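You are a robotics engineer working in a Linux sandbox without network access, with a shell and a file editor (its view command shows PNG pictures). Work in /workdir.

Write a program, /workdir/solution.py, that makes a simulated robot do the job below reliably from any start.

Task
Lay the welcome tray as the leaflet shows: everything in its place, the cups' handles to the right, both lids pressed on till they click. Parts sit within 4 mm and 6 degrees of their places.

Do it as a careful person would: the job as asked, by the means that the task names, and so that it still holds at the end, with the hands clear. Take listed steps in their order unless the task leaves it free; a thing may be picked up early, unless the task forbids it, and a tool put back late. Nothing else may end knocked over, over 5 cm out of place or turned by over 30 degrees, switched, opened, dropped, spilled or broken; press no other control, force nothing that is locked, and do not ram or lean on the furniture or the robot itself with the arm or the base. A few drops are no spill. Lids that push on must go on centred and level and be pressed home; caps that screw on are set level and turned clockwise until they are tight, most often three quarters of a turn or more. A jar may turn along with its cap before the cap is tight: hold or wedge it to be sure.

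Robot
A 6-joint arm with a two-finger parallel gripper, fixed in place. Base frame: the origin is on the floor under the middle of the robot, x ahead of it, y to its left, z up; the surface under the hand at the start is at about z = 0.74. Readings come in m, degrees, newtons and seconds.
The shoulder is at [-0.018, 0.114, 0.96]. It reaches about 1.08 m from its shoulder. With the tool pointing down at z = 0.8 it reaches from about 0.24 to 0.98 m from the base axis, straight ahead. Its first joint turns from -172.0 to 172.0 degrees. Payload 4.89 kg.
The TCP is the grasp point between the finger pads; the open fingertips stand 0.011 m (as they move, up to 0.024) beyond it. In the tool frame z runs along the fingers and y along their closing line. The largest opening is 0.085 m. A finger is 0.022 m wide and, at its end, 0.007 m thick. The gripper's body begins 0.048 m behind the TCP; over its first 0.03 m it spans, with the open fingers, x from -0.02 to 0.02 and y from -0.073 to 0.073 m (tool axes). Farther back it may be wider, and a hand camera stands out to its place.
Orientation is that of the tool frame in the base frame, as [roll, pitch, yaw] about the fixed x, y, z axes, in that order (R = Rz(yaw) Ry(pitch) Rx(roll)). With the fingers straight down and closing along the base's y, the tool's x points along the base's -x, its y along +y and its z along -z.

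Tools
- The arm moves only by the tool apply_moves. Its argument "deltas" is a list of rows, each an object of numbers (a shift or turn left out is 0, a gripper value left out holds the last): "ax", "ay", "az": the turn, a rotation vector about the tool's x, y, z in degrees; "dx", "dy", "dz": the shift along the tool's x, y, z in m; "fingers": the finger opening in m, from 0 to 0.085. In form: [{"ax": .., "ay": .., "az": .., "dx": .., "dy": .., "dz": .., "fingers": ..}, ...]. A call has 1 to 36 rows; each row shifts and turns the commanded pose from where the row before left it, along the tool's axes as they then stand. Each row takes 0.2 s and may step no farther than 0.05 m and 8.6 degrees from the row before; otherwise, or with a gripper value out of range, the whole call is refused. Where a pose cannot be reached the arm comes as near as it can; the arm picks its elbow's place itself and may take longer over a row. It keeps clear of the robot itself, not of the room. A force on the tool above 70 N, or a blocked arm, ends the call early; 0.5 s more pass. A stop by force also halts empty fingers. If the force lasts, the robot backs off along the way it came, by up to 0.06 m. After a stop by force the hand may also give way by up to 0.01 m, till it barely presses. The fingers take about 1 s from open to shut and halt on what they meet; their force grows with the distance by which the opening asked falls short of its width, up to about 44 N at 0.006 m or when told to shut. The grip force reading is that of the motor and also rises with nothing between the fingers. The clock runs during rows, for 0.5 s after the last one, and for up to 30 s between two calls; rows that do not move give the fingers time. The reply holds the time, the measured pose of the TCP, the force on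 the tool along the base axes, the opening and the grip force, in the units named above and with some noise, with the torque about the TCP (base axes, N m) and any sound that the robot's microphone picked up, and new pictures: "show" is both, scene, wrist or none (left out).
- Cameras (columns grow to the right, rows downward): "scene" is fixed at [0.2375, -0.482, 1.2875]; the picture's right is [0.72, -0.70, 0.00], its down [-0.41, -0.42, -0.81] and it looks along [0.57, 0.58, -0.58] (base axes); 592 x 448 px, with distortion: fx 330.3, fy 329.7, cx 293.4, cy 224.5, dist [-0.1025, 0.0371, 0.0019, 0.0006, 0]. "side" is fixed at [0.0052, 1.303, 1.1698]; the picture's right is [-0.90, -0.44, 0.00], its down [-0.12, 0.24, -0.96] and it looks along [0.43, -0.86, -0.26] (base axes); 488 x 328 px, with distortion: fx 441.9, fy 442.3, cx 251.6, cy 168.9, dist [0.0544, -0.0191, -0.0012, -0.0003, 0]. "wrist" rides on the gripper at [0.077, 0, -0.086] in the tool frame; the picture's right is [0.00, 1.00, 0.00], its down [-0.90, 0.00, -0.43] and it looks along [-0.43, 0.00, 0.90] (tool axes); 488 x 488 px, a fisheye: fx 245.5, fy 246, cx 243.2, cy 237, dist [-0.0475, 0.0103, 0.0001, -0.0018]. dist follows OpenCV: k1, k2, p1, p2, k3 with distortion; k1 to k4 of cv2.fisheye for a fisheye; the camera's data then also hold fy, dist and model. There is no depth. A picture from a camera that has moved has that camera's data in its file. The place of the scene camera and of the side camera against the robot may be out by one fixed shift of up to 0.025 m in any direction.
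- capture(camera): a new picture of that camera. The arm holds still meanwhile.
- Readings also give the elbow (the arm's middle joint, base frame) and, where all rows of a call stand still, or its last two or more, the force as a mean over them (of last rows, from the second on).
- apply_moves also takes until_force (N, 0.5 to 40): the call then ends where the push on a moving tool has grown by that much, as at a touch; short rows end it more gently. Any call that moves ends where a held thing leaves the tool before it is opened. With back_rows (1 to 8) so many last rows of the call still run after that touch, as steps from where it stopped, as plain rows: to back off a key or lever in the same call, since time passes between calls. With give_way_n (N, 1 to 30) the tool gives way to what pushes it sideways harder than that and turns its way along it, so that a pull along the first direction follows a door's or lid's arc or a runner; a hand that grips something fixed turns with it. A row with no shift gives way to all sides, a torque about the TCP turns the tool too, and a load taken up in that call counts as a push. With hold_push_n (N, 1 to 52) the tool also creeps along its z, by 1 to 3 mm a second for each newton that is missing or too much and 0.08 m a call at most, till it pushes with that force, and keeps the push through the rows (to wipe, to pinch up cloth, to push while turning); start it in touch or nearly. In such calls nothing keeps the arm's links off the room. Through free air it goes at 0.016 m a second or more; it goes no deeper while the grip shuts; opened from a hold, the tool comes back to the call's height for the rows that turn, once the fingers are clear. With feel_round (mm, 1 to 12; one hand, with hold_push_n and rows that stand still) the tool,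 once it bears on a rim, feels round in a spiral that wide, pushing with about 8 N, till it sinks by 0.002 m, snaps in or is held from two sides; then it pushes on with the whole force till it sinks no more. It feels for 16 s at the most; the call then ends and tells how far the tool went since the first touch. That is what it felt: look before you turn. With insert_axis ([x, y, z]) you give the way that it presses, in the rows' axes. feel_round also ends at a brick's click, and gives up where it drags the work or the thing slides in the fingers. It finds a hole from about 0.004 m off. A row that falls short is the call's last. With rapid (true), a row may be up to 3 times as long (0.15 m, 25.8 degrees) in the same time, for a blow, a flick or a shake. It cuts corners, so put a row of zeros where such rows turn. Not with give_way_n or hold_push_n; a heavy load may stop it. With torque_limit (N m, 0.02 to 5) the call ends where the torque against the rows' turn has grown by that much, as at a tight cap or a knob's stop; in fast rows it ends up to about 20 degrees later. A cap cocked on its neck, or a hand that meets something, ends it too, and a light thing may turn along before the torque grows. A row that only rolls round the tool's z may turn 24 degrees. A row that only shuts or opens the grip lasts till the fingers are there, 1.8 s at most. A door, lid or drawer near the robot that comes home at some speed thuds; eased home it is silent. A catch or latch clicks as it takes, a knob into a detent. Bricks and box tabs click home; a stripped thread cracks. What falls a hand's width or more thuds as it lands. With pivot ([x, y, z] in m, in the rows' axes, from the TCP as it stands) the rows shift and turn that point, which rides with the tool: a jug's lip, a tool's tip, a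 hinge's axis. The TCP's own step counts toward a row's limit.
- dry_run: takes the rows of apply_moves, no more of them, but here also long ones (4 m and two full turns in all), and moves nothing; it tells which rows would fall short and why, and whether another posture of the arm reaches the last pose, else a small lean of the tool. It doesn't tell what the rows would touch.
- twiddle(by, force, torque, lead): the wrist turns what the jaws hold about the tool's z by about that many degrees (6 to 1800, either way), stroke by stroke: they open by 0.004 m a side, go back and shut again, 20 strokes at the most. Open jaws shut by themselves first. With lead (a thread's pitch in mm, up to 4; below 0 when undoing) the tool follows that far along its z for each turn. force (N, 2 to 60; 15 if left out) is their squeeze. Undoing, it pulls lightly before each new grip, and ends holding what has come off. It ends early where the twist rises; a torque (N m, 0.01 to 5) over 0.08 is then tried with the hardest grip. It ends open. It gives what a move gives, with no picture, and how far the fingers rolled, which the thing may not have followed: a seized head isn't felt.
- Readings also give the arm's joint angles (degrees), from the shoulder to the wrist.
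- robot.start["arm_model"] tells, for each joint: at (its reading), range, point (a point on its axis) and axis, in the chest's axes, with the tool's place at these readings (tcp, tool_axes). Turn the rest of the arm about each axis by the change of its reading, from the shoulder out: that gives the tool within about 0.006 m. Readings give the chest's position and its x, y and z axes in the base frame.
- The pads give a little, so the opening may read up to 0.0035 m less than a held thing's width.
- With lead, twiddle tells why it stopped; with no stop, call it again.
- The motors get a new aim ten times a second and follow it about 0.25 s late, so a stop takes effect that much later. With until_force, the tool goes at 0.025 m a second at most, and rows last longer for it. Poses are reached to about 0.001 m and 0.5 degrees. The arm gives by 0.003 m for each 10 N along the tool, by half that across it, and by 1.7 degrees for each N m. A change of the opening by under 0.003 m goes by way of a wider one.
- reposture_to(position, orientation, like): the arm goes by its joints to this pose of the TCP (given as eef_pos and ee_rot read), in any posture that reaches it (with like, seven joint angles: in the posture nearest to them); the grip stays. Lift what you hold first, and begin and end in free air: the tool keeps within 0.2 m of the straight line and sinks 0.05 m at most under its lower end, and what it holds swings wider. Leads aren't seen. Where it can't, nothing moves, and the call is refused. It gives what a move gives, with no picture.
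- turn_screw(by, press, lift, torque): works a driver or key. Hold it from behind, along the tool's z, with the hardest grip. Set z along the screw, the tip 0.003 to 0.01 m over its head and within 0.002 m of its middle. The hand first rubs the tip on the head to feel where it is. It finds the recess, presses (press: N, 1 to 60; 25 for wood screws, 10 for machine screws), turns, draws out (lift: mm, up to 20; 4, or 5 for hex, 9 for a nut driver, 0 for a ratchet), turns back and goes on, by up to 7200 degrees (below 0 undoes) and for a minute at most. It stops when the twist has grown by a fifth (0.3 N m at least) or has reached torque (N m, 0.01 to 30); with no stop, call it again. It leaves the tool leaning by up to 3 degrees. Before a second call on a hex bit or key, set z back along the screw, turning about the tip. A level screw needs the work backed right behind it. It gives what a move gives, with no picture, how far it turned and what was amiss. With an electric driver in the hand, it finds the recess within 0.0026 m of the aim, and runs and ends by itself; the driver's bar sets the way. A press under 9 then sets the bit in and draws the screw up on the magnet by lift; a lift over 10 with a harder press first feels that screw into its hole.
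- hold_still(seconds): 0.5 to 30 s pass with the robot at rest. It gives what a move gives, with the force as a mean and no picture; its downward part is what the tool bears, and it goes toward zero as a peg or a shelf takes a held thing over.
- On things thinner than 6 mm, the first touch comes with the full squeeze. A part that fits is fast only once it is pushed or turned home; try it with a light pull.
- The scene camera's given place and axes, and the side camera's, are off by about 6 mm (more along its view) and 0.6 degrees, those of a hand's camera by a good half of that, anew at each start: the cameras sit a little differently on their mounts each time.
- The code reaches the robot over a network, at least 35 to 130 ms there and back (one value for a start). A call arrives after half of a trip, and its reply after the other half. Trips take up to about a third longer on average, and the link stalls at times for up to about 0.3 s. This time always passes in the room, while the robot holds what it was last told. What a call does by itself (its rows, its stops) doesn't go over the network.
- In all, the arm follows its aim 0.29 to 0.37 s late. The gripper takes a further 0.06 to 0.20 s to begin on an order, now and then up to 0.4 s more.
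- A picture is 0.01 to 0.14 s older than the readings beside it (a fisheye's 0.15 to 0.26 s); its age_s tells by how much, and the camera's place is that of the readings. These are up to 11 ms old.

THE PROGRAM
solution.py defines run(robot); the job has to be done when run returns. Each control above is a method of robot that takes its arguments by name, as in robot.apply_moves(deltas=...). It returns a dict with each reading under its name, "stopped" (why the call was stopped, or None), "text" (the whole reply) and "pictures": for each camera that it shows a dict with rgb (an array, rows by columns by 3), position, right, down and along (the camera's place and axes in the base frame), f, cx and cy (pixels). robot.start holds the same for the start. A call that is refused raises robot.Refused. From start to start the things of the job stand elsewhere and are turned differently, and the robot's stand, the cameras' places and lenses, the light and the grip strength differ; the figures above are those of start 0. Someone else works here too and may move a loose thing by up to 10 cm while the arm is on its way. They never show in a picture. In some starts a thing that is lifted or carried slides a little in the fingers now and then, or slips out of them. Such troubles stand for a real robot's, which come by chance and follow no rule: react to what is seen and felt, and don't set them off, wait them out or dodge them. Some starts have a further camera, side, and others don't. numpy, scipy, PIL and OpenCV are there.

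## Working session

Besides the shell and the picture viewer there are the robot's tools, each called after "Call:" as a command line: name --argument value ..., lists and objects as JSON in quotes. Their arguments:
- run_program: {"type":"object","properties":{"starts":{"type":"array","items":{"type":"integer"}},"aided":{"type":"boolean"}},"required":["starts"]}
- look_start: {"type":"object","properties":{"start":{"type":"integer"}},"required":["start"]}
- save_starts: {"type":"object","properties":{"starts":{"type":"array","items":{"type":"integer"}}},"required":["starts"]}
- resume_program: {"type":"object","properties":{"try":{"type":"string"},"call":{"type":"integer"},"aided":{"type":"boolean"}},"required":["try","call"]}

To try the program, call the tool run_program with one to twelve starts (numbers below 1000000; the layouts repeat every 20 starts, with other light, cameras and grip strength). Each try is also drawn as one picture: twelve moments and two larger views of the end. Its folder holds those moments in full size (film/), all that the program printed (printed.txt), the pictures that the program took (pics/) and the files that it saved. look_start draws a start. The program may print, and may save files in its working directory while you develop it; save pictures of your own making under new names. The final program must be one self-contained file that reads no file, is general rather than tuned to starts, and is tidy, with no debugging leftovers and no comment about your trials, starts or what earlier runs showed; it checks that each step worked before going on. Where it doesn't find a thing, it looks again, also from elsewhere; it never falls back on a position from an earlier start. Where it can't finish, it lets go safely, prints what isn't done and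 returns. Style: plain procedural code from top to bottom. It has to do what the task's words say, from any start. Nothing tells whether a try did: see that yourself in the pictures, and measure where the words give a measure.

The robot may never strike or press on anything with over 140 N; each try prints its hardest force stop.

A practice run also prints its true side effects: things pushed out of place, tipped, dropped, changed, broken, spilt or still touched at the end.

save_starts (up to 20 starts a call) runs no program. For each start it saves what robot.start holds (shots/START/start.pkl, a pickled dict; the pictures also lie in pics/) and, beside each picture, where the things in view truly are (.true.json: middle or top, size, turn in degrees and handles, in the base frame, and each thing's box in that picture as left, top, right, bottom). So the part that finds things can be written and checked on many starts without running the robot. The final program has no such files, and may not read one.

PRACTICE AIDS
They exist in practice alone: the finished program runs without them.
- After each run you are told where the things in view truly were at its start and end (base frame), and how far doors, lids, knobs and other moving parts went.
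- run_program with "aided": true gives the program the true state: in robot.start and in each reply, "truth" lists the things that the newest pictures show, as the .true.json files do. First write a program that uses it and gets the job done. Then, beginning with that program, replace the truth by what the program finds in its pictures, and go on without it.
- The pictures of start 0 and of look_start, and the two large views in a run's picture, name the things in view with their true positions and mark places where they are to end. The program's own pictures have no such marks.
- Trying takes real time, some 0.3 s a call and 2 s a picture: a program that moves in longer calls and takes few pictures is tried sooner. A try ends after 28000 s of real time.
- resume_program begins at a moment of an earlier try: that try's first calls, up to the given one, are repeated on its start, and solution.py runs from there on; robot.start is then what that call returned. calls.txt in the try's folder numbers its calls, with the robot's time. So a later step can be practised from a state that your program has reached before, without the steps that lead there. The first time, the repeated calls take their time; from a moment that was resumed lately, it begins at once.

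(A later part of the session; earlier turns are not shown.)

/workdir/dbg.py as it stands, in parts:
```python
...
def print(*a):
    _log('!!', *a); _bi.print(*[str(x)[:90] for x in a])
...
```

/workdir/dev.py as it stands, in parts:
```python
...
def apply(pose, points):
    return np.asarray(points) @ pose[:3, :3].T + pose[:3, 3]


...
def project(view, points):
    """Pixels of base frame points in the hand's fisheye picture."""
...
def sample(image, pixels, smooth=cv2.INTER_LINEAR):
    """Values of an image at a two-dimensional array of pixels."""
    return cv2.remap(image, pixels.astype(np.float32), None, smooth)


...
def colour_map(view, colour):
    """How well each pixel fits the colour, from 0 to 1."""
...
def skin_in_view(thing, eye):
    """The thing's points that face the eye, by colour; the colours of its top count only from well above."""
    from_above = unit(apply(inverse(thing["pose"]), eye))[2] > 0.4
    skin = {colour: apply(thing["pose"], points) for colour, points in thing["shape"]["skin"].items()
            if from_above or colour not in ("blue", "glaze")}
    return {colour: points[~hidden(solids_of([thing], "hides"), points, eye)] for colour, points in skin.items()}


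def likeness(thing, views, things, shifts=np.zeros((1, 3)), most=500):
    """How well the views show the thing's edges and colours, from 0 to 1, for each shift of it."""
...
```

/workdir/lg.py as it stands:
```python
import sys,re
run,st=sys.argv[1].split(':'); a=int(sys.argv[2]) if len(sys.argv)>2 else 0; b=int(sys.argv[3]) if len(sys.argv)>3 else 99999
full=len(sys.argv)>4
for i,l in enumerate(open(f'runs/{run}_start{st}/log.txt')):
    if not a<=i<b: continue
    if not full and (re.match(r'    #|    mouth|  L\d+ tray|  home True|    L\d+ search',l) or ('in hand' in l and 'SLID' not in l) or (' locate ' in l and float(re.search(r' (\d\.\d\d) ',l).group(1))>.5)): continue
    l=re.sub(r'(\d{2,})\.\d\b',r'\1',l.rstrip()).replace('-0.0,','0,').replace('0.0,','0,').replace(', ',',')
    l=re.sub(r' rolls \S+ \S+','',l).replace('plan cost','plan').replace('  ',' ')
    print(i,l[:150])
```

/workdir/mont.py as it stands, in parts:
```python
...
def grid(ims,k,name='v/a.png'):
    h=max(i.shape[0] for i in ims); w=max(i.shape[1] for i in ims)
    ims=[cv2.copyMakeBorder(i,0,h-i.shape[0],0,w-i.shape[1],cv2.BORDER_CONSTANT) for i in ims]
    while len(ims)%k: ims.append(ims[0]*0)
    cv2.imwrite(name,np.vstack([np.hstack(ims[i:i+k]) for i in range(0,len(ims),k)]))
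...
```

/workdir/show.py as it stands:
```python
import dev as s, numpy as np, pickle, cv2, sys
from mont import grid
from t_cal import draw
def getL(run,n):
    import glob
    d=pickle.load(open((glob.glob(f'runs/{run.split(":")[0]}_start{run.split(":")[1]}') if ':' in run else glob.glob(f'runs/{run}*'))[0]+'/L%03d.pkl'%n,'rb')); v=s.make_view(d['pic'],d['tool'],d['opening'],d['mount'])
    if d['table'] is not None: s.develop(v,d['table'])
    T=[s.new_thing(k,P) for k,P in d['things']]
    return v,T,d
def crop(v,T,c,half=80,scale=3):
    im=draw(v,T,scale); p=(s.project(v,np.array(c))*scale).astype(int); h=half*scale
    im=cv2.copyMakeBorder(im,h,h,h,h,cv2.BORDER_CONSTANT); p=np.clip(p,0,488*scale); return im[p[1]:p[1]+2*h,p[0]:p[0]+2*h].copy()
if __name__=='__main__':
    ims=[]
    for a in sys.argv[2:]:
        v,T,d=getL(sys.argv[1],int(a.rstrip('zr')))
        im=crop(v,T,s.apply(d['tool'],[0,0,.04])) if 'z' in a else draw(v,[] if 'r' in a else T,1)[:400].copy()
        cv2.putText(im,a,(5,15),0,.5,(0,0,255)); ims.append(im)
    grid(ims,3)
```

Call:
run_program --starts '[32,33,34,35,36,37,38,39,41,43]' --aided false

```text
start 32: the program ran to its end; ended at 836 s after 449 calls; force stops 0; side effects: none; picture: runs/022_start32/film.png
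truly, at the start (base frame, m): walnut tray middle [0.619, 0.111, 0.753], turned -96.0 degrees; tea rack middle [0.608, 0.432, 0.758], turned -86.0 degrees; divider middle [0.519, 0.509, 0.771], turned -90.0 degrees; divider middle [0.519, 0.461, 0.771], turned -90.0 degrees; red tea pack middle [0.45, 0.481, 0.776], turned 180.0 degrees; green tea pack middle [0.717, 0.396, 0.776], turned -64.0 degrees; yellow tea pack middle [0.834, 0.496, 0.776], turned 154.0 degrees; brown coffee canister middle [0.821, -0.171, 0.77], turned 14.0 degrees; white sugar canister middle [0.474, -0.372, 0.77], turned 175.0 degrees; teal cup middle [0.666, -0.229, 0.776], turned -54.0 degrees; wood-handled spoon middle [0.482, -0.248, 0.754], turned -90.0 degrees; teal cup middle [0.639, -0.383, 0.776], turned 27.0 degrees; wood-handled spoon middle [0.482, -0.292, 0.754], turned -90.0 degrees; milk portion middle [0.722, 0.482, 0.754], turned 87.0 degrees; milk portion middle [0.406, 0.285, 0.754], turned -147.0 degrees; milk portion middle [0.439, 0.381, 0.754], turned 164.0 degrees
truly, at the end (base frame, m): walnut tray middle [0.619, 0.111, 0.753], turned -96.0 degrees; tea rack middle [0.717, 0.189, 0.766], turned -96.0 degrees; divider middle [0.715, 0.164, 0.779], turned -96.0 degrees; divider middle [0.72, 0.214, 0.779], turned -96.0 degrees; red tea pack middle [0.723, 0.239, 0.788], turned -96.0 degrees; green tea pack middle [0.717, 0.189, 0.788], turned -6.0 degrees; yellow tea pack middle [0.712, 0.14, 0.788], turned 174.0 degrees; brown coffee canister middle [0.705, 0.052, 0.778], turned 24.0 degrees; white sugar canister middle [0.695, -0.032, 0.778], turned -145.0 degrees; teal cup middle [0.556, 0.239, 0.784], turned -96.0 degrees; wood-handled spoon middle [0.556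, 0.156, 0.766], turned -96.0 degrees; teal cup middle [0.54, 0.066, 0.784], turned -95.0 degrees; wood-handled spoon middle [0.539, -0.021, 0.766], turned -95.0 degrees; milk portion middle [0.623, -0.024, 0.762], turned 36.0 degrees; milk portion middle [0.649, 0.243, 0.762], turned -154.0 degrees; milk portion middle [0.64, 0.155, 0.762], turned 143.0 degrees
divider: it is not in the fingers as it should be
lid: the fingers missed it
The tray is laid.

start 33: the program ran to its end; ended at 754 s after 415 calls; force stops 0; side effects: none; picture: runs/022_start33/film.png
truly, at the start (base frame, m): walnut tray middle [0.524, 0.05, 0.753], turned -90.0 degrees; tea rack middle [0.584, 0.423, 0.758], turned 88.0 degrees; divider middle [0.469, 0.459, 0.771], turned -90.0 degrees; divider middle [0.469, 0.411, 0.771], turned -90.0 degrees; red tea pack middle [0.41, 0.312, 0.776], turned -121.0 degrees; green tea pack middle [0.797, 0.209, 0.776], turned 114.0 degrees; yellow tea pack middle [0.782, 0.378, 0.776], turned -51.0 degrees; brown coffee canister middle [0.342, -0.093, 0.77], turned -11.0 degrees; white sugar canister middle [0.568, -0.28, 0.77], turned -87.0 degrees; teal cup middle [0.659, -0.259, 0.776], turned 113.0 degrees; wood-handled spoon middle [0.432, -0.298, 0.754], turned -90.0 degrees; teal cup middle [0.622, -0.407, 0.776], turned 2.0 degrees; wood-handled spoon middle [0.432, -0.342, 0.754], turned -90.0 degrees; milk portion middle [0.574, 0.588, 0.754], turned 140.0 degrees; milk portion middle [0.367, 0.458, 0.754], turned 153.0 degrees; milk portion middle [0.673, 0.467, 0.754], turned -167.0 degrees
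truly, at the end (base frame, m): walnut tray middle [0.524, 0.05, 0.753], turned -90.0 degrees; tea rack middle [0.614, 0.138, 0.766], turned -90.0 degrees; divider middle [0.614, 0.114, 0.779], turned -90.0 degrees; divider middle [0.615, 0.164, 0.779], turned -90.0 degrees; red tea pack middle [0.613, 0.188, 0.788], turned -90.0 degrees; green tea pack middle [0.615, 0.138, 0.788], turned -180.0 degrees; yellow tea pack middle [0.615, 0.088, 0.788], turned 180.0 degrees; brown coffee canister middle [0.615, -0.001, 0.778], turned 19.0 degrees; white sugar canister middle [0.614, -0.085, 0.778], turned -57.0 degrees; teal cup middle [0.45, 0.171, 0.784], turned -91.0 degrees; wood-handled spoon middle [0.459, 0.089, 0.766], turned -90.0 degrees; teal cup middle [0.449, -0.003, 0.784], turned -91.0 degrees; wood-handled spoon middle [0.458, -0.089, 0.766], turned -90.0 degrees; milk portion middle [0.541, -0.084, 0.762], turned 66.0 degrees; milk portion middle [0.541, 0.185, 0.762], turned 108.0 degrees; milk portion middle [0.541, 0.004, 0.762], turned 148.0 degrees
rack: the fingers missed it
The tray is laid.

start 34: the program ran to its end; ended at 830 s after 448 calls; force stops 0; side effects: none; picture: runs/022_start34/film.png
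truly, at the start (base frame, m): walnut tray middle [0.588, 0.14, 0.753], turned -94.0 degrees; tea rack middle [0.671, 0.434, 0.758], turned 174.0 degrees; divider middle [0.519, 0.559, 0.771], turned -90.0 degrees; divider middle [0.519, 0.511, 0.771], turned -90.0 degrees; red tea pack middle [0.716, 0.527, 0.776], turned -171.0 degrees; green tea pack middle [0.604, 0.586, 0.776], turned -36.0 degrees; yellow tea pack middle [0.646, 0.677, 0.776], turned -145.0 degrees; brown coffee canister middle [0.846, -0.142, 0.77], turned 172.0 degrees; white sugar canister middle [0.598, -0.125, 0.77], turned 178.0 degrees; teal cup middle [0.707, -0.138, 0.776], turned -70.0 degrees; wood-handled spoon middle [0.482, -0.198, 0.754], turned -90.0 degrees; teal cup middle [0.637, -0.291, 0.776], turned 58.0 degrees; wood-handled spoon middle [0.482, -0.242, 0.754], turned -90.0 degrees; milk portion middle [0.4, 0.112, 0.754], turned 4.0 degrees; milk portion middle [0.446, 0.604, 0.754], turned -103.0 degrees; milk portion middle [0.428, 0.481, 0.754], turned 34.0 degrees
truly, at the end (base frame, m): walnut tray middle [0.588, 0.14, 0.753], turned -94.0 degrees; tea rack middle [0.684, 0.221, 0.766], turned -94.0 degrees; divider middle [0.683, 0.196, 0.779], turned -94.0 degrees; divider middle [0.686, 0.246, 0.779], turned -94.0 degrees; red tea pack middle [0.688, 0.271, 0.788], turned -95.0 degrees; green tea pack middle [0.684, 0.221, 0.788], turned -4.0 degrees; yellow tea pack middle [0.681, 0.171, 0.788], turned -94.0 degrees; brown coffee canister middle [0.675, 0.084, 0.778], turned -161.0 degrees; white sugar canister middle [0.669, -0.001, 0.778], turned -170.0 degrees; teal cup middle [0.508, 0.092, 0.784], turned -95.0 degrees; wood-handled spoon middle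 [0.525, 0.184, 0.766], turned -94.0 degrees; teal cup middle [0.522, 0.266, 0.784], turned -96.0 degrees; wood-handled spoon middle [0.513, 0.006, 0.766], turned -94.0 degrees; milk portion middle [0.615, 0.273, 0.762], turned 15.0 degrees; milk portion middle [0.596, 0.005, 0.762], turned -168.0 degrees; milk portion middle [0.608, 0.183, 0.762], turned -1.0 degrees
coffee canister: something has been moved
cup: it slipped out of the fingers
The tray is laid.

start 35: the program ran to its end; ended at 1127 s after 560 calls; force stops 0; side effects: none; picture: runs/022_start35/film.png
truly, at the start (base frame, m): walnut tray middle [0.572, 0.156, 0.753], turned 81.0 degrees; tea rack middle [0.624, 0.512, 0.758], turned -83.0 degrees; divider middle [0.519, 0.559, 0.771], turned -90.0 degrees; divider middle [0.519, 0.511, 0.771], turned -90.0 degrees; red tea pack middle [0.425, 0.453, 0.776], turned 69.0 degrees; green tea pack middle [0.516, 0.43, 0.776], turned 179.0 degrees; yellow tea pack middle [0.732, 0.452, 0.776], turned -146.0 degrees; brown coffee canister middle [0.632, -0.286, 0.77], turned -116.0 degrees; white sugar canister middle [0.676, -0.109, 0.77], turned 11.0 degrees; teal cup middle [0.769, -0.144, 0.776], turned -4.0 degrees; wood-handled spoon middle [0.482, -0.198, 0.754], turned -90.0 degrees; teal cup middle [0.761, -0.308, 0.776], turned -144.0 degrees; wood-handled spoon middle [0.482, -0.242, 0.754], turned -90.0 degrees; milk portion middle [0.834, 0.585, 0.754], turned -42.0 degrees; milk portion middle [0.548, 0.641, 0.754], turned 12.0 degrees; milk portion middle [0.434, 0.557, 0.754], turned 10.0 degrees
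truly, at the end (base frame, m): walnut tray middle [0.572, 0.156, 0.753], turned 81.0 degrees; tea rack middle [0.469, 0.081, 0.766], turned -99.0 degrees; divider middle [0.473, 0.106, 0.779], turned -99.0 degrees; divider middle [0.465, 0.056, 0.779], turned -99.0 degrees; red tea pack middle [0.461, 0.031, 0.788], turned -99.0 degrees; green tea pack middle [0.469, 0.081, 0.788], turned -99.0 degrees; yellow tea pack middle [0.478, 0.13, 0.788], turned -99.0 degrees; brown coffee canister middle [0.491, 0.218, 0.778], turned -72.0 degrees; white sugar canister middle [0.504, 0.303, 0.778], turned 48.0 degrees; teal cup middle [0.627, 0.024, 0.784], turned 81.0 degrees; wood-handled spoon middle [0.632, 0.105, 0.766], turned 81.0 degrees; teal cup middle [0.656, 0.197, 0.784], turned 79.0 degrees; wood-handled spoon middle [0.66, 0.284, 0.766], turned 81.0 degrees; milk portion middle [0.575, 0.291, 0.762], turned -71.0 degrees; milk portion middle [0.561, 0.202, 0.762], turned -27.0 degrees; milk portion middle [0.534, 0.024, 0.762], turned -43.0 degrees
divider: something has been moved
divider: it did not go in
sugar canister: it slipped out of the fingers
spoon: it slipped out of the fingers
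The tray is laid.

start 36: the program ran to its end; ended at 873 s after 490 calls; force stops 0; side effects: none; picture: runs/022_start36/film.png
truly, at the start (base frame, m): walnut tray middle [0.603, 0.092, 0.753], turned -88.0 degrees; tea rack middle [0.655, 0.431, 0.758], turned 108.0 degrees; divider middle [0.519, 0.509, 0.771], turned -90.0 degrees; divider middle [0.519, 0.461, 0.771], turned -90.0 degrees; red tea pack middle [0.876, 0.426, 0.776], turned -155.0 degrees; green tea pack middle [0.786, 0.4, 0.776], turned 139.0 degrees; yellow tea pack middle [0.707, 0.589, 0.776], turned -35.0 degrees; brown coffee canister middle [0.791, -0.156, 0.77], turned 106.0 degrees; white sugar canister middle [0.47, -0.398, 0.77], turned -13.0 degrees; teal cup middle [0.612, -0.198, 0.776], turned -74.0 degrees; wood-handled spoon middle [0.482, -0.248, 0.754], turned -90.0 degrees; teal cup middle [0.656, -0.361, 0.776], turned -9.0 degrees; wood-handled spoon middle [0.482, -0.292, 0.754], turned -90.0 degrees; milk portion middle [0.407, 0.164, 0.754], turned -7.0 degrees; milk portion middle [0.463, 0.608, 0.754], turned 142.0 degrees; milk portion middle [0.541, 0.389, 0.754], turned -29.0 degrees
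truly, at the end (base frame, m): walnut tray middle [0.603, 0.092, 0.753], turned -88.0 degrees; tea rack middle [0.69, 0.183, 0.766], turned -88.0 degrees; divider middle [0.69, 0.158, 0.779], turned -88.0 degrees; divider middle [0.689, 0.207, 0.779], turned -88.0 degrees; red tea pack middle [0.689, 0.233, 0.788], turned -88.0 degrees; green tea pack middle [0.69, 0.182, 0.788], turned -178.0 degrees; yellow tea pack middle [0.692, 0.133, 0.788], turned -179.0 degrees; brown coffee canister middle [0.694, 0.045, 0.778], turned 107.0 degrees; white sugar canister middle [0.698, -0.041, 0.778], turned 33.0 degrees; teal cup middle [0.524, 0.211, 0.784], turned -89.0 degrees; wood-handled spoon middle [0.536, 0.129, 0.766], turned -88.0 degrees; teal cup middle [0.529, 0.036, 0.784], turned -88.0 degrees; wood-handled spoon middle [0.54, -0.051, 0.766], turned -89.0 degrees; milk portion middle [0.616, 0.227, 0.762], turned -5.0 degrees; milk portion middle [0.623, -0.043, 0.762], turned 85.0 degrees; milk portion middle [0.621, 0.047, 0.762], turned -72.0 degrees
rack: the hand touched something
yellow pack: it slipped out of the fingers
The tray is laid.

start 37: the program ran to its end; ended at 692 s after 389 calls; force stops 0; side effects: none; picture: runs/022_start37/film.png
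truly, at the start (base frame, m): walnut tray middle [0.599, 0.094, 0.753], turned -87.0 degrees; tea rack middle [0.604, 0.597, 0.758], turned 57.0 degrees; divider middle [0.519, 0.459, 0.771], turned -90.0 degrees; divider middle [0.519, 0.411, 0.771], turned -90.0 degrees; red tea pack middle [0.661, 0.46, 0.776], turned 29.0 degrees; green tea pack middle [0.822, 0.368, 0.776], turned -6.0 degrees; yellow tea pack middle [0.831, 0.509, 0.776], turned -178.0 degrees; brown coffee canister middle [0.488, -0.417, 0.77], turned -103.0 degrees; white sugar canister middle [0.603, -0.255, 0.77], turned -83.0 degrees; teal cup middle [0.733, -0.199, 0.776], turned -114.0 degrees; wood-handled spoon middle [0.482, -0.298, 0.754], turned -90.0 degrees; teal cup middle [0.61, -0.404, 0.776], turned -3.0 degrees; wood-handled spoon middle [0.482, -0.342, 0.754], turned -90.0 degrees; milk portion middle [0.467, 0.356, 0.754], turned 41.0 degrees; milk portion middle [0.398, 0.295, 0.754], turned -132.0 degrees; milk portion middle [0.686, 0.392, 0.754], turned 160.0 degrees
truly, at the end (base frame, m): walnut tray middle [0.599, 0.094, 0.753], turned -87.0 degrees; tea rack middle [0.684, 0.186, 0.766], turned 93.0 degrees; divider middle [0.686, 0.162, 0.779], turned -87.0 degrees; divider middle [0.683, 0.211, 0.779], turned -87.0 degrees; red tea pack middle [0.683, 0.236, 0.788], turned 93.0 degrees; green tea pack middle [0.684, 0.186, 0.788], turned 2.0 degrees; yellow tea pack middle [0.686, 0.136, 0.788], turned 92.0 degrees; brown coffee canister middle [0.693, 0.048, 0.778], turned -55.0 degrees; white sugar canister middle [0.696, -0.038, 0.778], turned -51.0 degrees; teal cup middle [0.527, 0.036, 0.784], turned -88.0 degrees; wood-handled spoon middle [0.529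, 0.13, 0.766], turned -86.0 degrees; teal cup middle [0.518, 0.21, 0.784], turned -87.0 degrees; wood-handled spoon middle [0.539, -0.05, 0.766], turned -87.0 degrees; milk portion middle [0.617, 0.049, 0.762], turned -1.0 degrees; milk portion middle [0.608, 0.23, 0.762], turned -160.0 degrees; milk portion middle [0.623, -0.039, 0.762], turned 133.0 degrees
The tray is laid.

start 38: the program ran to its end; ended at 852 s after 454 calls; force stops 0; side effects: none; picture: runs/022_start38/film.png
truly, at the start (base frame, m): walnut tray middle [0.628, 0.106, 0.753], turned 90.0 degrees; tea rack middle [0.717, 0.427, 0.758], turned -99.0 degrees; divider middle [0.619, 0.509, 0.771], turned -90.0 degrees; divider middle [0.619, 0.461, 0.771], turned -90.0 degrees; red tea pack middle [0.959, 0.463, 0.776], turned -56.0 degrees; green tea pack middle [0.855, 0.28, 0.776], turned -5.0 degrees; yellow tea pack middle [0.931, 0.384, 0.776], turned 13.0 degrees; brown coffee canister middle [0.647, -0.409, 0.77], turned -95.0 degrees; white sugar canister middle [0.967, -0.171, 0.77], turned 37.0 degrees; teal cup middle [0.825, -0.176, 0.776], turned -85.0 degrees; wood-handled spoon middle [0.582, -0.248, 0.754], turned -90.0 degrees; teal cup middle [0.802, -0.301, 0.776], turned 112.0 degrees; wood-handled spoon middle [0.582, -0.292, 0.754], turned -90.0 degrees; milk portion middle [0.68, 0.643, 0.754], turned 126.0 degrees; milk portion middle [0.628, 0.386, 0.754], turned 126.0 degrees; milk portion middle [0.819, 0.47, 0.754], turned 57.0 degrees
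truly, at the end (base frame, m): walnut tray middle [0.628, 0.106, 0.753], turned 90.0 degrees; tea rack middle [0.538, 0.017, 0.766], turned 90.0 degrees; divider middle [0.539, 0.041, 0.779], turned -90.0 degrees; divider middle [0.539, -0.009, 0.779], turned -90.0 degrees; red tea pack middle [0.538, -0.034, 0.788], turned -180.0 degrees; green tea pack middle [0.539, 0.016, 0.788], turned -90.0 degrees; yellow tea pack middle [0.538, 0.065, 0.788], turned -180.0 degrees; brown coffee canister middle [0.538, 0.154, 0.778], turned -52.0 degrees; white sugar canister middle [0.536, 0.239, 0.778], turned 37.0 degrees; teal cup middle [0.703, -0.014, 0.784], turned 89.0 degrees; wood-handled spoon middle [0.695, 0.066, 0.766], turned 90.0 degrees; teal cup middle [0.702, 0.161, 0.784], turned 91.0 degrees; wood-handled spoon middle [0.694, 0.247, 0.766], turned 90.0 degrees; milk portion middle [0.609, 0.24, 0.762], turned 113.0 degrees; milk portion middle [0.612, -0.03, 0.762], turned 82.0 degrees; milk portion middle [0.61, 0.151, 0.762], turned 27.0 degrees
yellow pack: it slipped out of the fingers
The tray is laid.

start 39: the program ran to its end; ended at 1017 s after 534 calls; force stops 0; side effects: none; picture: runs/022_start39/film.png
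truly, at the start (base frame, m): walnut tray middle [0.584, 0.108, 0.753], turned -87.0 degrees; tea rack middle [0.453, 0.616, 0.758], turned 170.0 degrees; divider middle [0.519, 0.509, 0.771], turned -90.0 degrees; divider middle [0.519, 0.461, 0.771], turned -90.0 degrees; red tea pack middle [0.668, 0.518, 0.776], turned -141.0 degrees; green tea pack middle [0.777, 0.376, 0.776], turned 165.0 degrees; yellow tea pack middle [0.593, 0.537, 0.776], turned -73.0 degrees; brown coffee canister middle [0.816, -0.276, 0.77], turned -35.0 degrees; white sugar canister middle [0.553, -0.347, 0.77], turned 87.0 degrees; teal cup middle [0.793, -0.179, 0.776], turned -5.0 degrees; wood-handled spoon middle [0.482, -0.248, 0.754], turned -90.0 degrees; teal cup middle [0.652, -0.186, 0.776], turned 99.0 degrees; wood-handled spoon middle [0.482, -0.292, 0.754], turned -90.0 degrees; milk portion middle [0.662, 0.362, 0.754], turned 172.0 degrees; milk portion middle [0.674, 0.432, 0.754], turned 48.0 degrees; milk portion middle [0.411, 0.348, 0.754], turned -169.0 degrees
truly, at the end (base frame, m): walnut tray middle [0.584, 0.108, 0.753], turned -87.0 degrees; tea rack middle [0.669, 0.2, 0.766], turned -86.0 degrees; divider middle [0.672, 0.175, 0.779], turned -86.0 degrees; divider middle [0.667, 0.225, 0.779], turned -86.0 degrees; red tea pack middle [0.666, 0.25, 0.788], turned -87.0 degrees; green tea pack middle [0.67, 0.199, 0.788], turned -87.0 degrees; yellow tea pack middle [0.672, 0.149, 0.788], turned -177.0 degrees; brown coffee canister middle [0.677, 0.064, 0.778], turned -16.0 degrees; white sugar canister middle [0.681, -0.022, 0.778], turned 115.0 degrees; teal cup middle [0.513, 0.049, 0.784], turned -87.0 degrees; wood-handled spoon middle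 [0.517, 0.143, 0.766], turned -86.0 degrees; teal cup middle [0.502, 0.224, 0.784], turned -87.0 degrees; wood-handled spoon middle [0.526, -0.036, 0.766], turned -87.0 degrees; milk portion middle [0.603, 0.064, 0.762], turned 145.0 degrees; milk portion middle [0.609, -0.026, 0.762], turned 7.0 degrees; milk portion middle [0.592, 0.243, 0.762], turned 176.0 degrees
milk: the fingers missed it
The tray is laid.

start 41: the program ran to its end; ended at 1390 s after 691 calls; force stops 0; side effects: none; picture: runs/022_start41/film.png
truly, at the start (base frame, m): walnut tray middle [0.581, 0.058, 0.753], turned -89.0 degrees; tea rack middle [0.605, 0.407, 0.758], turned 81.0 degrees; divider middle [0.519, 0.459, 0.771], turned -90.0 degrees; divider middle [0.519, 0.411, 0.771], turned -90.0 degrees; red tea pack middle [0.835, 0.432, 0.776], turned 45.0 degrees; green tea pack middle [0.758, 0.365, 0.776], turned -36.0 degrees; yellow tea pack middle [0.639, 0.564, 0.776], turned -140.0 degrees; brown coffee canister middle [0.59, -0.315, 0.77], turned -122.0 degrees; white sugar canister middle [0.655, -0.212, 0.77], turned -116.0 degrees; teal cup middle [0.775, -0.236, 0.776], turned 167.0 degrees; wood-handled spoon middle [0.482, -0.298, 0.754], turned -90.0 degrees; teal cup middle [0.723, -0.425, 0.776], turned 174.0 degrees; wood-handled spoon middle [0.482, -0.342, 0.754], turned -90.0 degrees; milk portion middle [0.476, 0.519, 0.754], turned -154.0 degrees; milk portion middle [0.396, 0.192, 0.754], turned 120.0 degrees; milk portion middle [0.444, 0.327, 0.754], turned -150.0 degrees
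truly, at the end (base frame, m): walnut tray middle [0.581, 0.058, 0.753], turned -89.0 degrees; tea rack middle [0.669, 0.148, 0.766], turned 91.0 degrees; divider middle [0.669, 0.123, 0.779], turned -88.0 degrees; divider middle [0.668, 0.174, 0.779], turned 91.0 degrees; red tea pack middle [0.668, 0.199, 0.788], turned 91.0 degrees; green tea pack middle [0.67, 0.148, 0.788], turned -178.0 degrees; yellow tea pack middle [0.671, 0.099, 0.788], turned 91.0 degrees; brown coffee canister middle [0.673, 0.01, 0.778], turned -91.0 degrees; white sugar canister middle [0.674, -0.075, 0.778], turned -99.0 degrees; teal cup middle [0.504, 0.178, 0.784], turned -88.0 degrees; wood-handled spoon middle [0.514, 0.097, 0.766], turned -89.0 degrees; teal cup middle [0.508, 0.003, 0.784], turned -90.0 degrees; wood-handled spoon middle [0.518, -0.082, 0.766], turned -89.0 degrees; milk portion middle [0.6, 0.014, 0.762], turned 148.0 degrees; milk portion middle [0.596, 0.194, 0.762], turned 106.0 degrees; milk portion middle [0.597, 0.104, 0.762], turned -179.0 degrees
divider: it slipped out of the fingers
divider: the fingers missed it
divider: the fingers missed it
The tray is laid.

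start 43: the program ran to its end; ended at 1171 s after 618 calls; force stops 0; side effects: none; picture: runs/022_start43/film.png
truly, at the start (base frame, m): walnut tray middle [0.646, -0.291, 0.753], turned -89.0 degrees; tea rack middle [0.72, 0.025, 0.758], turned -84.0 degrees; divider middle [0.569, 0.109, 0.771], turned -90.0 degrees; divider middle [0.569, 0.061, 0.771], turned -90.0 degrees; red tea pack middle [0.876, 0.168, 0.776], turned 137.0 degrees; green tea pack middle [0.493, -0.057, 0.776], turned -90.0 degrees; yellow tea pack middle [0.638, 0.0, 0.776], turned -137.0 degrees; brown coffee canister middle [0.64, -0.682, 0.77], turned 180.0 degrees; white sugar canister middle [0.43, -0.437, 0.77], turned -73.0 degrees; teal cup middle [0.833, -0.584, 0.776], turned -101.0 degrees; wood-handled spoon middle [0.532, -0.648, 0.754], turned -90.0 degrees; teal cup middle [0.734, -0.664, 0.776], turned 107.0 degrees; wood-handled spoon middle [0.532, -0.692, 0.754], turned -90.0 degrees; milk portion middle [0.861, 0.016, 0.754], turned -150.0 degrees; milk portion middle [0.487, 0.071, 0.754], turned 114.0 degrees; milk portion middle [0.797, 0.064, 0.754], turned 4.0 degrees
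truly, at the end (base frame, m): walnut tray middle [0.646, -0.291, 0.753], turned -89.0 degrees; tea rack middle [0.734, -0.203, 0.766], turned -89.0 degrees; divider middle [0.734, -0.228, 0.779], turned -89.0 degrees; divider middle [0.733, -0.178, 0.779], turned -89.0 degrees; red tea pack middle [0.734, -0.153, 0.788], turned 0.0 degrees; green tea pack middle [0.735, -0.203, 0.788], turned -179.0 degrees; yellow tea pack middle [0.735, -0.252, 0.788], turned -180.0 degrees; brown coffee canister middle [0.736, -0.341, 0.778], turned -165.0 degrees; white sugar canister middle [0.738, -0.426, 0.778], turned -57.0 degrees; teal cup middle [0.739, 0.022, 0.763], turned -91.0 degrees; wood-handled spoon middle [0.532, -0.648, 0.754], turned -90.0 degrees; teal cup middle [0.57, -0.17, 0.784], turned -90.0 degrees; wood-handled spoon middle [0.532, -0.692, 0.754], turned -90.0 degrees; milk portion middle [0.665, -0.425, 0.762], turned -179.0 degrees; milk portion middle [0.661, -0.156, 0.762], turned 99.0 degrees; milk portion middle [0.664, -0.336, 0.762], turned -40.0 degrees
cup: there is no clear way
cup: there is no clear way
cup: there is no clear way
cup: there is no clear way
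cup: there is no clear way
cup: there is no clear way
cup: there is no clear way
cup: there is no clear way
cup: there is no clear way
cup: there is no clear way
cup: there is no clear way
cup: there is no clear way
cup: there is no clear way
spoon: there is no clear way
spoon: there is no clear way
spoon: there is no clear way
spoon: there is no clear way
spoon: there is no clear way
spoon: there is no clear way
spoon: there is no clear way
spoon: there is no clear way
spoon: there is no clear way
spoon: there is no clear way
spoon: there is no clear way
spoon: there is no clear way
spoon: there is no clear way
spoon: there is no clear way
spoon: there is no clear way
spoon: there is no clear way
spoon: there is no clear way
spoon: there is no clear way
spoon: there is no clear way
spoon: there is no clear way
spoon: there is no clear way
spoon: there is no clear way
spoon: there is no clear way
spoon: there is no clear way
spoon: there is no clear way
spoon: there is no clear way
spoon: there is no clear way
spoon: there is no clear way
Giving up: there is no clear way
Not done: cup, spoon, spoon
```

```bash
cd /workdir; n=$(grep -n "STEP cup" runs/022_start43/log.txt | sed -n 2p | cut -d: -f1); python3 lg.py 022:43 $((n-1)) $((n+45)) f; grep -n "" runs/022_start43/calls.txt | sed -n '365,385p' | cut -c1-220
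```

```text
188 STEP cup #331 t625
189  plan 3.6 lean 23>22 tilt 0>0 at [-1.4,-1.4,58] w 0.059 open 0.075 from [836,-571,740] 1s
190  L73 locate cup 0.74 [-0.4,-1.1,0.0] [0,0,1.0] at [835,-570,740]
191   #339 t642 [0.8342,-0.5676,0.798] F [-0.6,-0.3,0.6] op 0.0589 31 |
192  L75 tray 0.59 [0.1,0.4,0.0] [0,0,-0.1]
193  L75 in hand 0.80>0.80
194   mouth True [0.3,0.9,0.3]
195   #348 t658 [0.5686,-0.3287,0.8062] F [0.8,0.7,-0.4] op 0.0589 31 | touch
196  home True off seat [-0.5,0.5,0.2]
197  L76 tray 0.66 [-0.1,-0.2,0.0] [0,0,0.0]
198  L76 locate cup 0.76 [-0.9,-1.1,0.0] [0,0,10] at [570,-330,748]
199   L80 search cup 4 [572,-336] 0.66 tilt 179 [571,-336,786] 21s
200  L80 FOUND True cup tilt 179 [571,-336,786] moved [-0.7,-0.4,1.6]
201  inspect False [-1.0,-0.9,74] [-179,0.1,-1.4]
202 STEP cup #361 t679
203  NO PLAN cup 0s
204  ASIDE cup #361
205  plan 51 lean 46>45 tilt 179>90 at [-3.2,5.5,27] w 0.059 open 0.075 from [571,-330,822] 9s
206  L81 locate cup 0.85 [-0.5,-1.0,-0.0] [0,0,1.0] at [572,-330,822]
207   #370 t724 [0.5661,-0.3271,0.7958] F [-0.3,0.1,3.0] op 0.0587 30 |
208  L83 in hand 0.62>0.72 SLID [-1.2,2.1,1.2] [4.9,2.7,0.1]
209   mouth True [1.0,0.1,-0.5]
210   #379 t742 [0.7522,0.0344,0.7789] F [0.6,0.2,-0.2] op 0.0587 31 | touch
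211  home True off seat [0.6,0.6,-0.0]
212 !! cup: there is no clear way
213 CHECK #387 t756
214 !! cup: there is no clear way
215 STEP cup #392 t764
216 !! cup: there is no clear way
217 STEP cup #398 t774
218 !! cup: there is no clear way
219 CHECK #404 t782
220 !! cup: there is no clear way
221 STEP cup #409 t791
222 !! cup: there is no clear way
223 STEP cup #415 t800
224 !! cup: there is no clear way
225 CHECK #421 t810
226 !! cup: there is no clear way
227 STEP cup #426 t818
228 !! cup: there is no clear way
229 STEP cup #432 t827
230 !! cup: there is no clear way
231 CHECK #438 t836
232 !! cup: there is no clear way
233 STEP cup #443 t845
365:365 715.3 s apply_moves
366:366 716.2 s apply_moves
367:367 717.2 s apply_moves
368:368 720.1 s apply_moves
369:369 721.1 s apply_moves
370:370 723.7 s apply_moves
371:371 724.9 s apply_moves
372:372 727.2 s apply_moves
373:373 731.4 s apply_moves
374:374 734.6 s apply_moves
375:375 735.8 s apply_moves
376:376 737.1 s apply_moves
377:377 738.5 s apply_moves
378:378 740.6 s apply_moves
379:379 742.5 s apply_moves
380:380 744.2 s apply_moves
381:381 746.0 s apply_moves
382:382 747.7 s apply_moves
383:383 750.3 s apply_moves
384:384 751.4 s apply_moves
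385:385 754.1 s apply_moves
```

View /workdir/runs/022_start43/film.png

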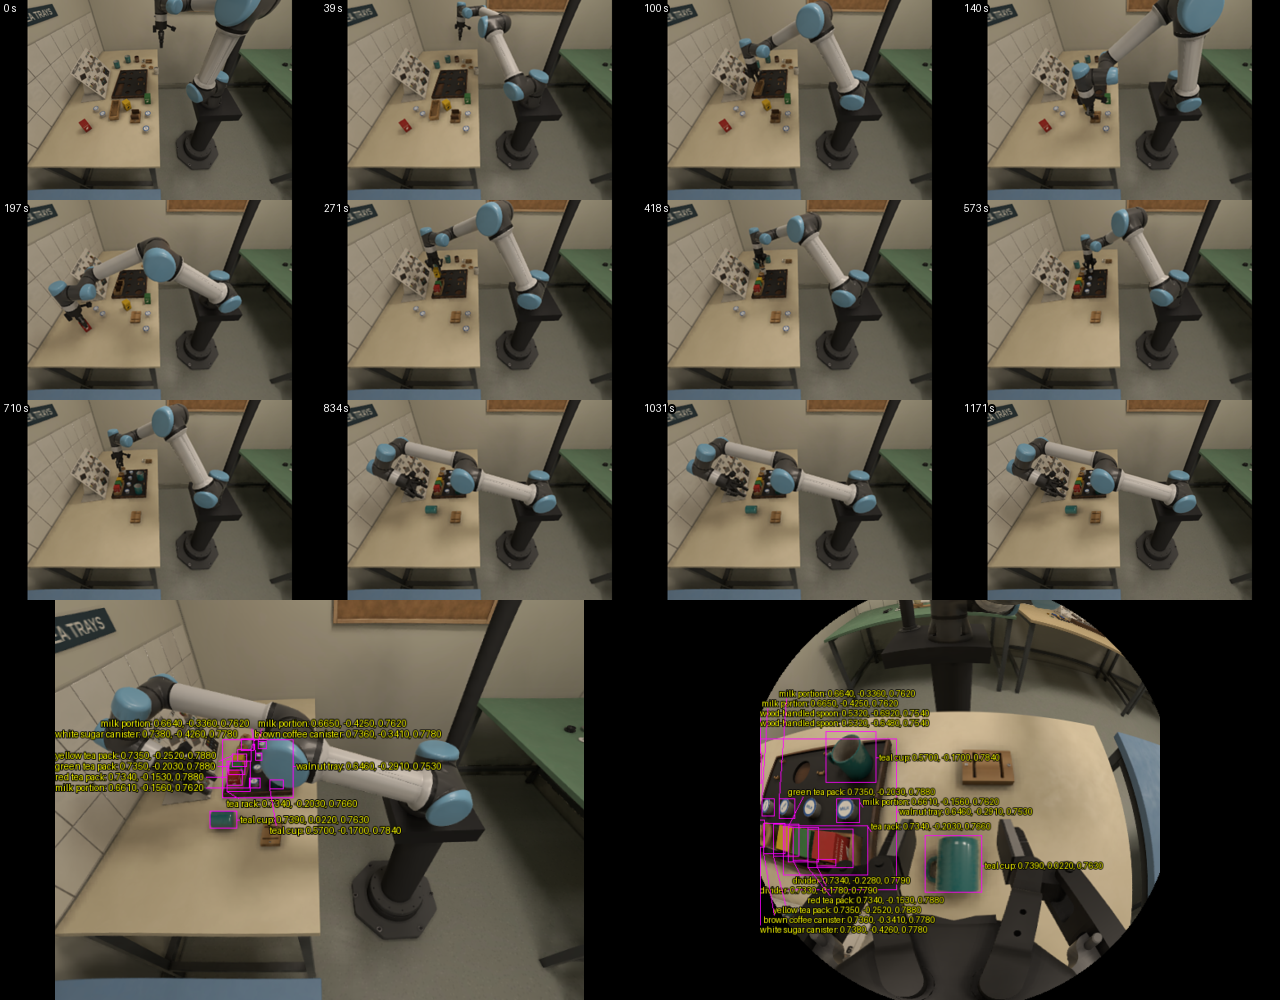

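```bash
cd /workdir && export OMP_NUM_THREADS=1 OPENBLAS_NUM_THREADS=1 && cat > t56.py <<'E'
from show import *
ims=[]
for r,ns in (('022:43',(73,74,75,76,77,78,79,80)),):
  for n in ns:
    v,T,d=getL(r,n)
    c=[t for t in T if t['kind']=='cup']; c=min(c,key=lambda t:t['pose'][1,3])
    ims.append(crop(v,T if n<77 else [],s.apply(c['pose'],[0.01,0,.05]),*((100,2) if n<77 else (50,4))))
    sk=s.skin_in_view(c,v['eye']); print(n,'%.2f'%s.likeness(c,[v],T)[0],{k:(len(p),np.median(s.sample(v['tint'],s.project(v,p)[None])[0],0).round(2),s.sample(s.colour_map(v,k),s.project(v,p)[None]).mean().round(2)) for k,p in sk.items()})
grid(ims,4)
E
python3 t56.py
```

```text
73 0.74 {'teal': (46, array([-0.28,  0.05, -0.75], dtype=float32), np.float32(0.8)), 'glaze': (12, array([-0.14,  0.09, -0.67], dtype=float32), np.float32(0.62))}
74 0.76 {'teal': (37, array([-0.31,  0.08, -0.83], dtype=float32), np.float32(0.79)), 'glaze': (12, array([-0.13,  0.09, -0.61], dtype=float32), np.float32(0.88))}
75 0.80 {'teal': (37, array([-0.47,  0.1 , -0.96], dtype=float32), np.float32(0.77)), 'glaze': (12, array([-0.03,  0.07, -0.71], dtype=float32), np.float32(0.81))}
76 0.77 {'teal': (43, array([-0.51,  0.13, -0.88], dtype=float32), np.float32(0.83)), 'glaze': (12, array([-0.01,  0.08, -0.6 ], dtype=float32), np.float32(0.63))}
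77 0.73 {'teal': (42, array([-0.44,  0.13, -1.02], dtype=float32), np.float32(0.75)), 'glaze': (12, array([-0.02,  0.08, -0.48], dtype=float32), np.float32(0.58))}
78 0.63 {'teal': (66, array([-0.38,  0.08, -1.29], dtype=float32), np.float32(0.62)), 'glaze': (12, array([-0.01,  0.04, -0.78], dtype=float32), np.float32(0.49))}
79 0.56 {'teal': (67, array([-0.41,  0.05, -1.62], dtype=float32), np.float32(0.53)), 'glaze': (12, array([-0.  ,  0.01, -0.84], dtype=float32), np.float32(0.34))}
80 0.44 {'teal': (64, array([-0.1 ,  0.12, -1.1 ], dtype=float32), np.float32(0.46)), 'glaze': (12, array([ 0.  ,  0.01, -0.72], dtype=float32), np.float32(0.32))}
```

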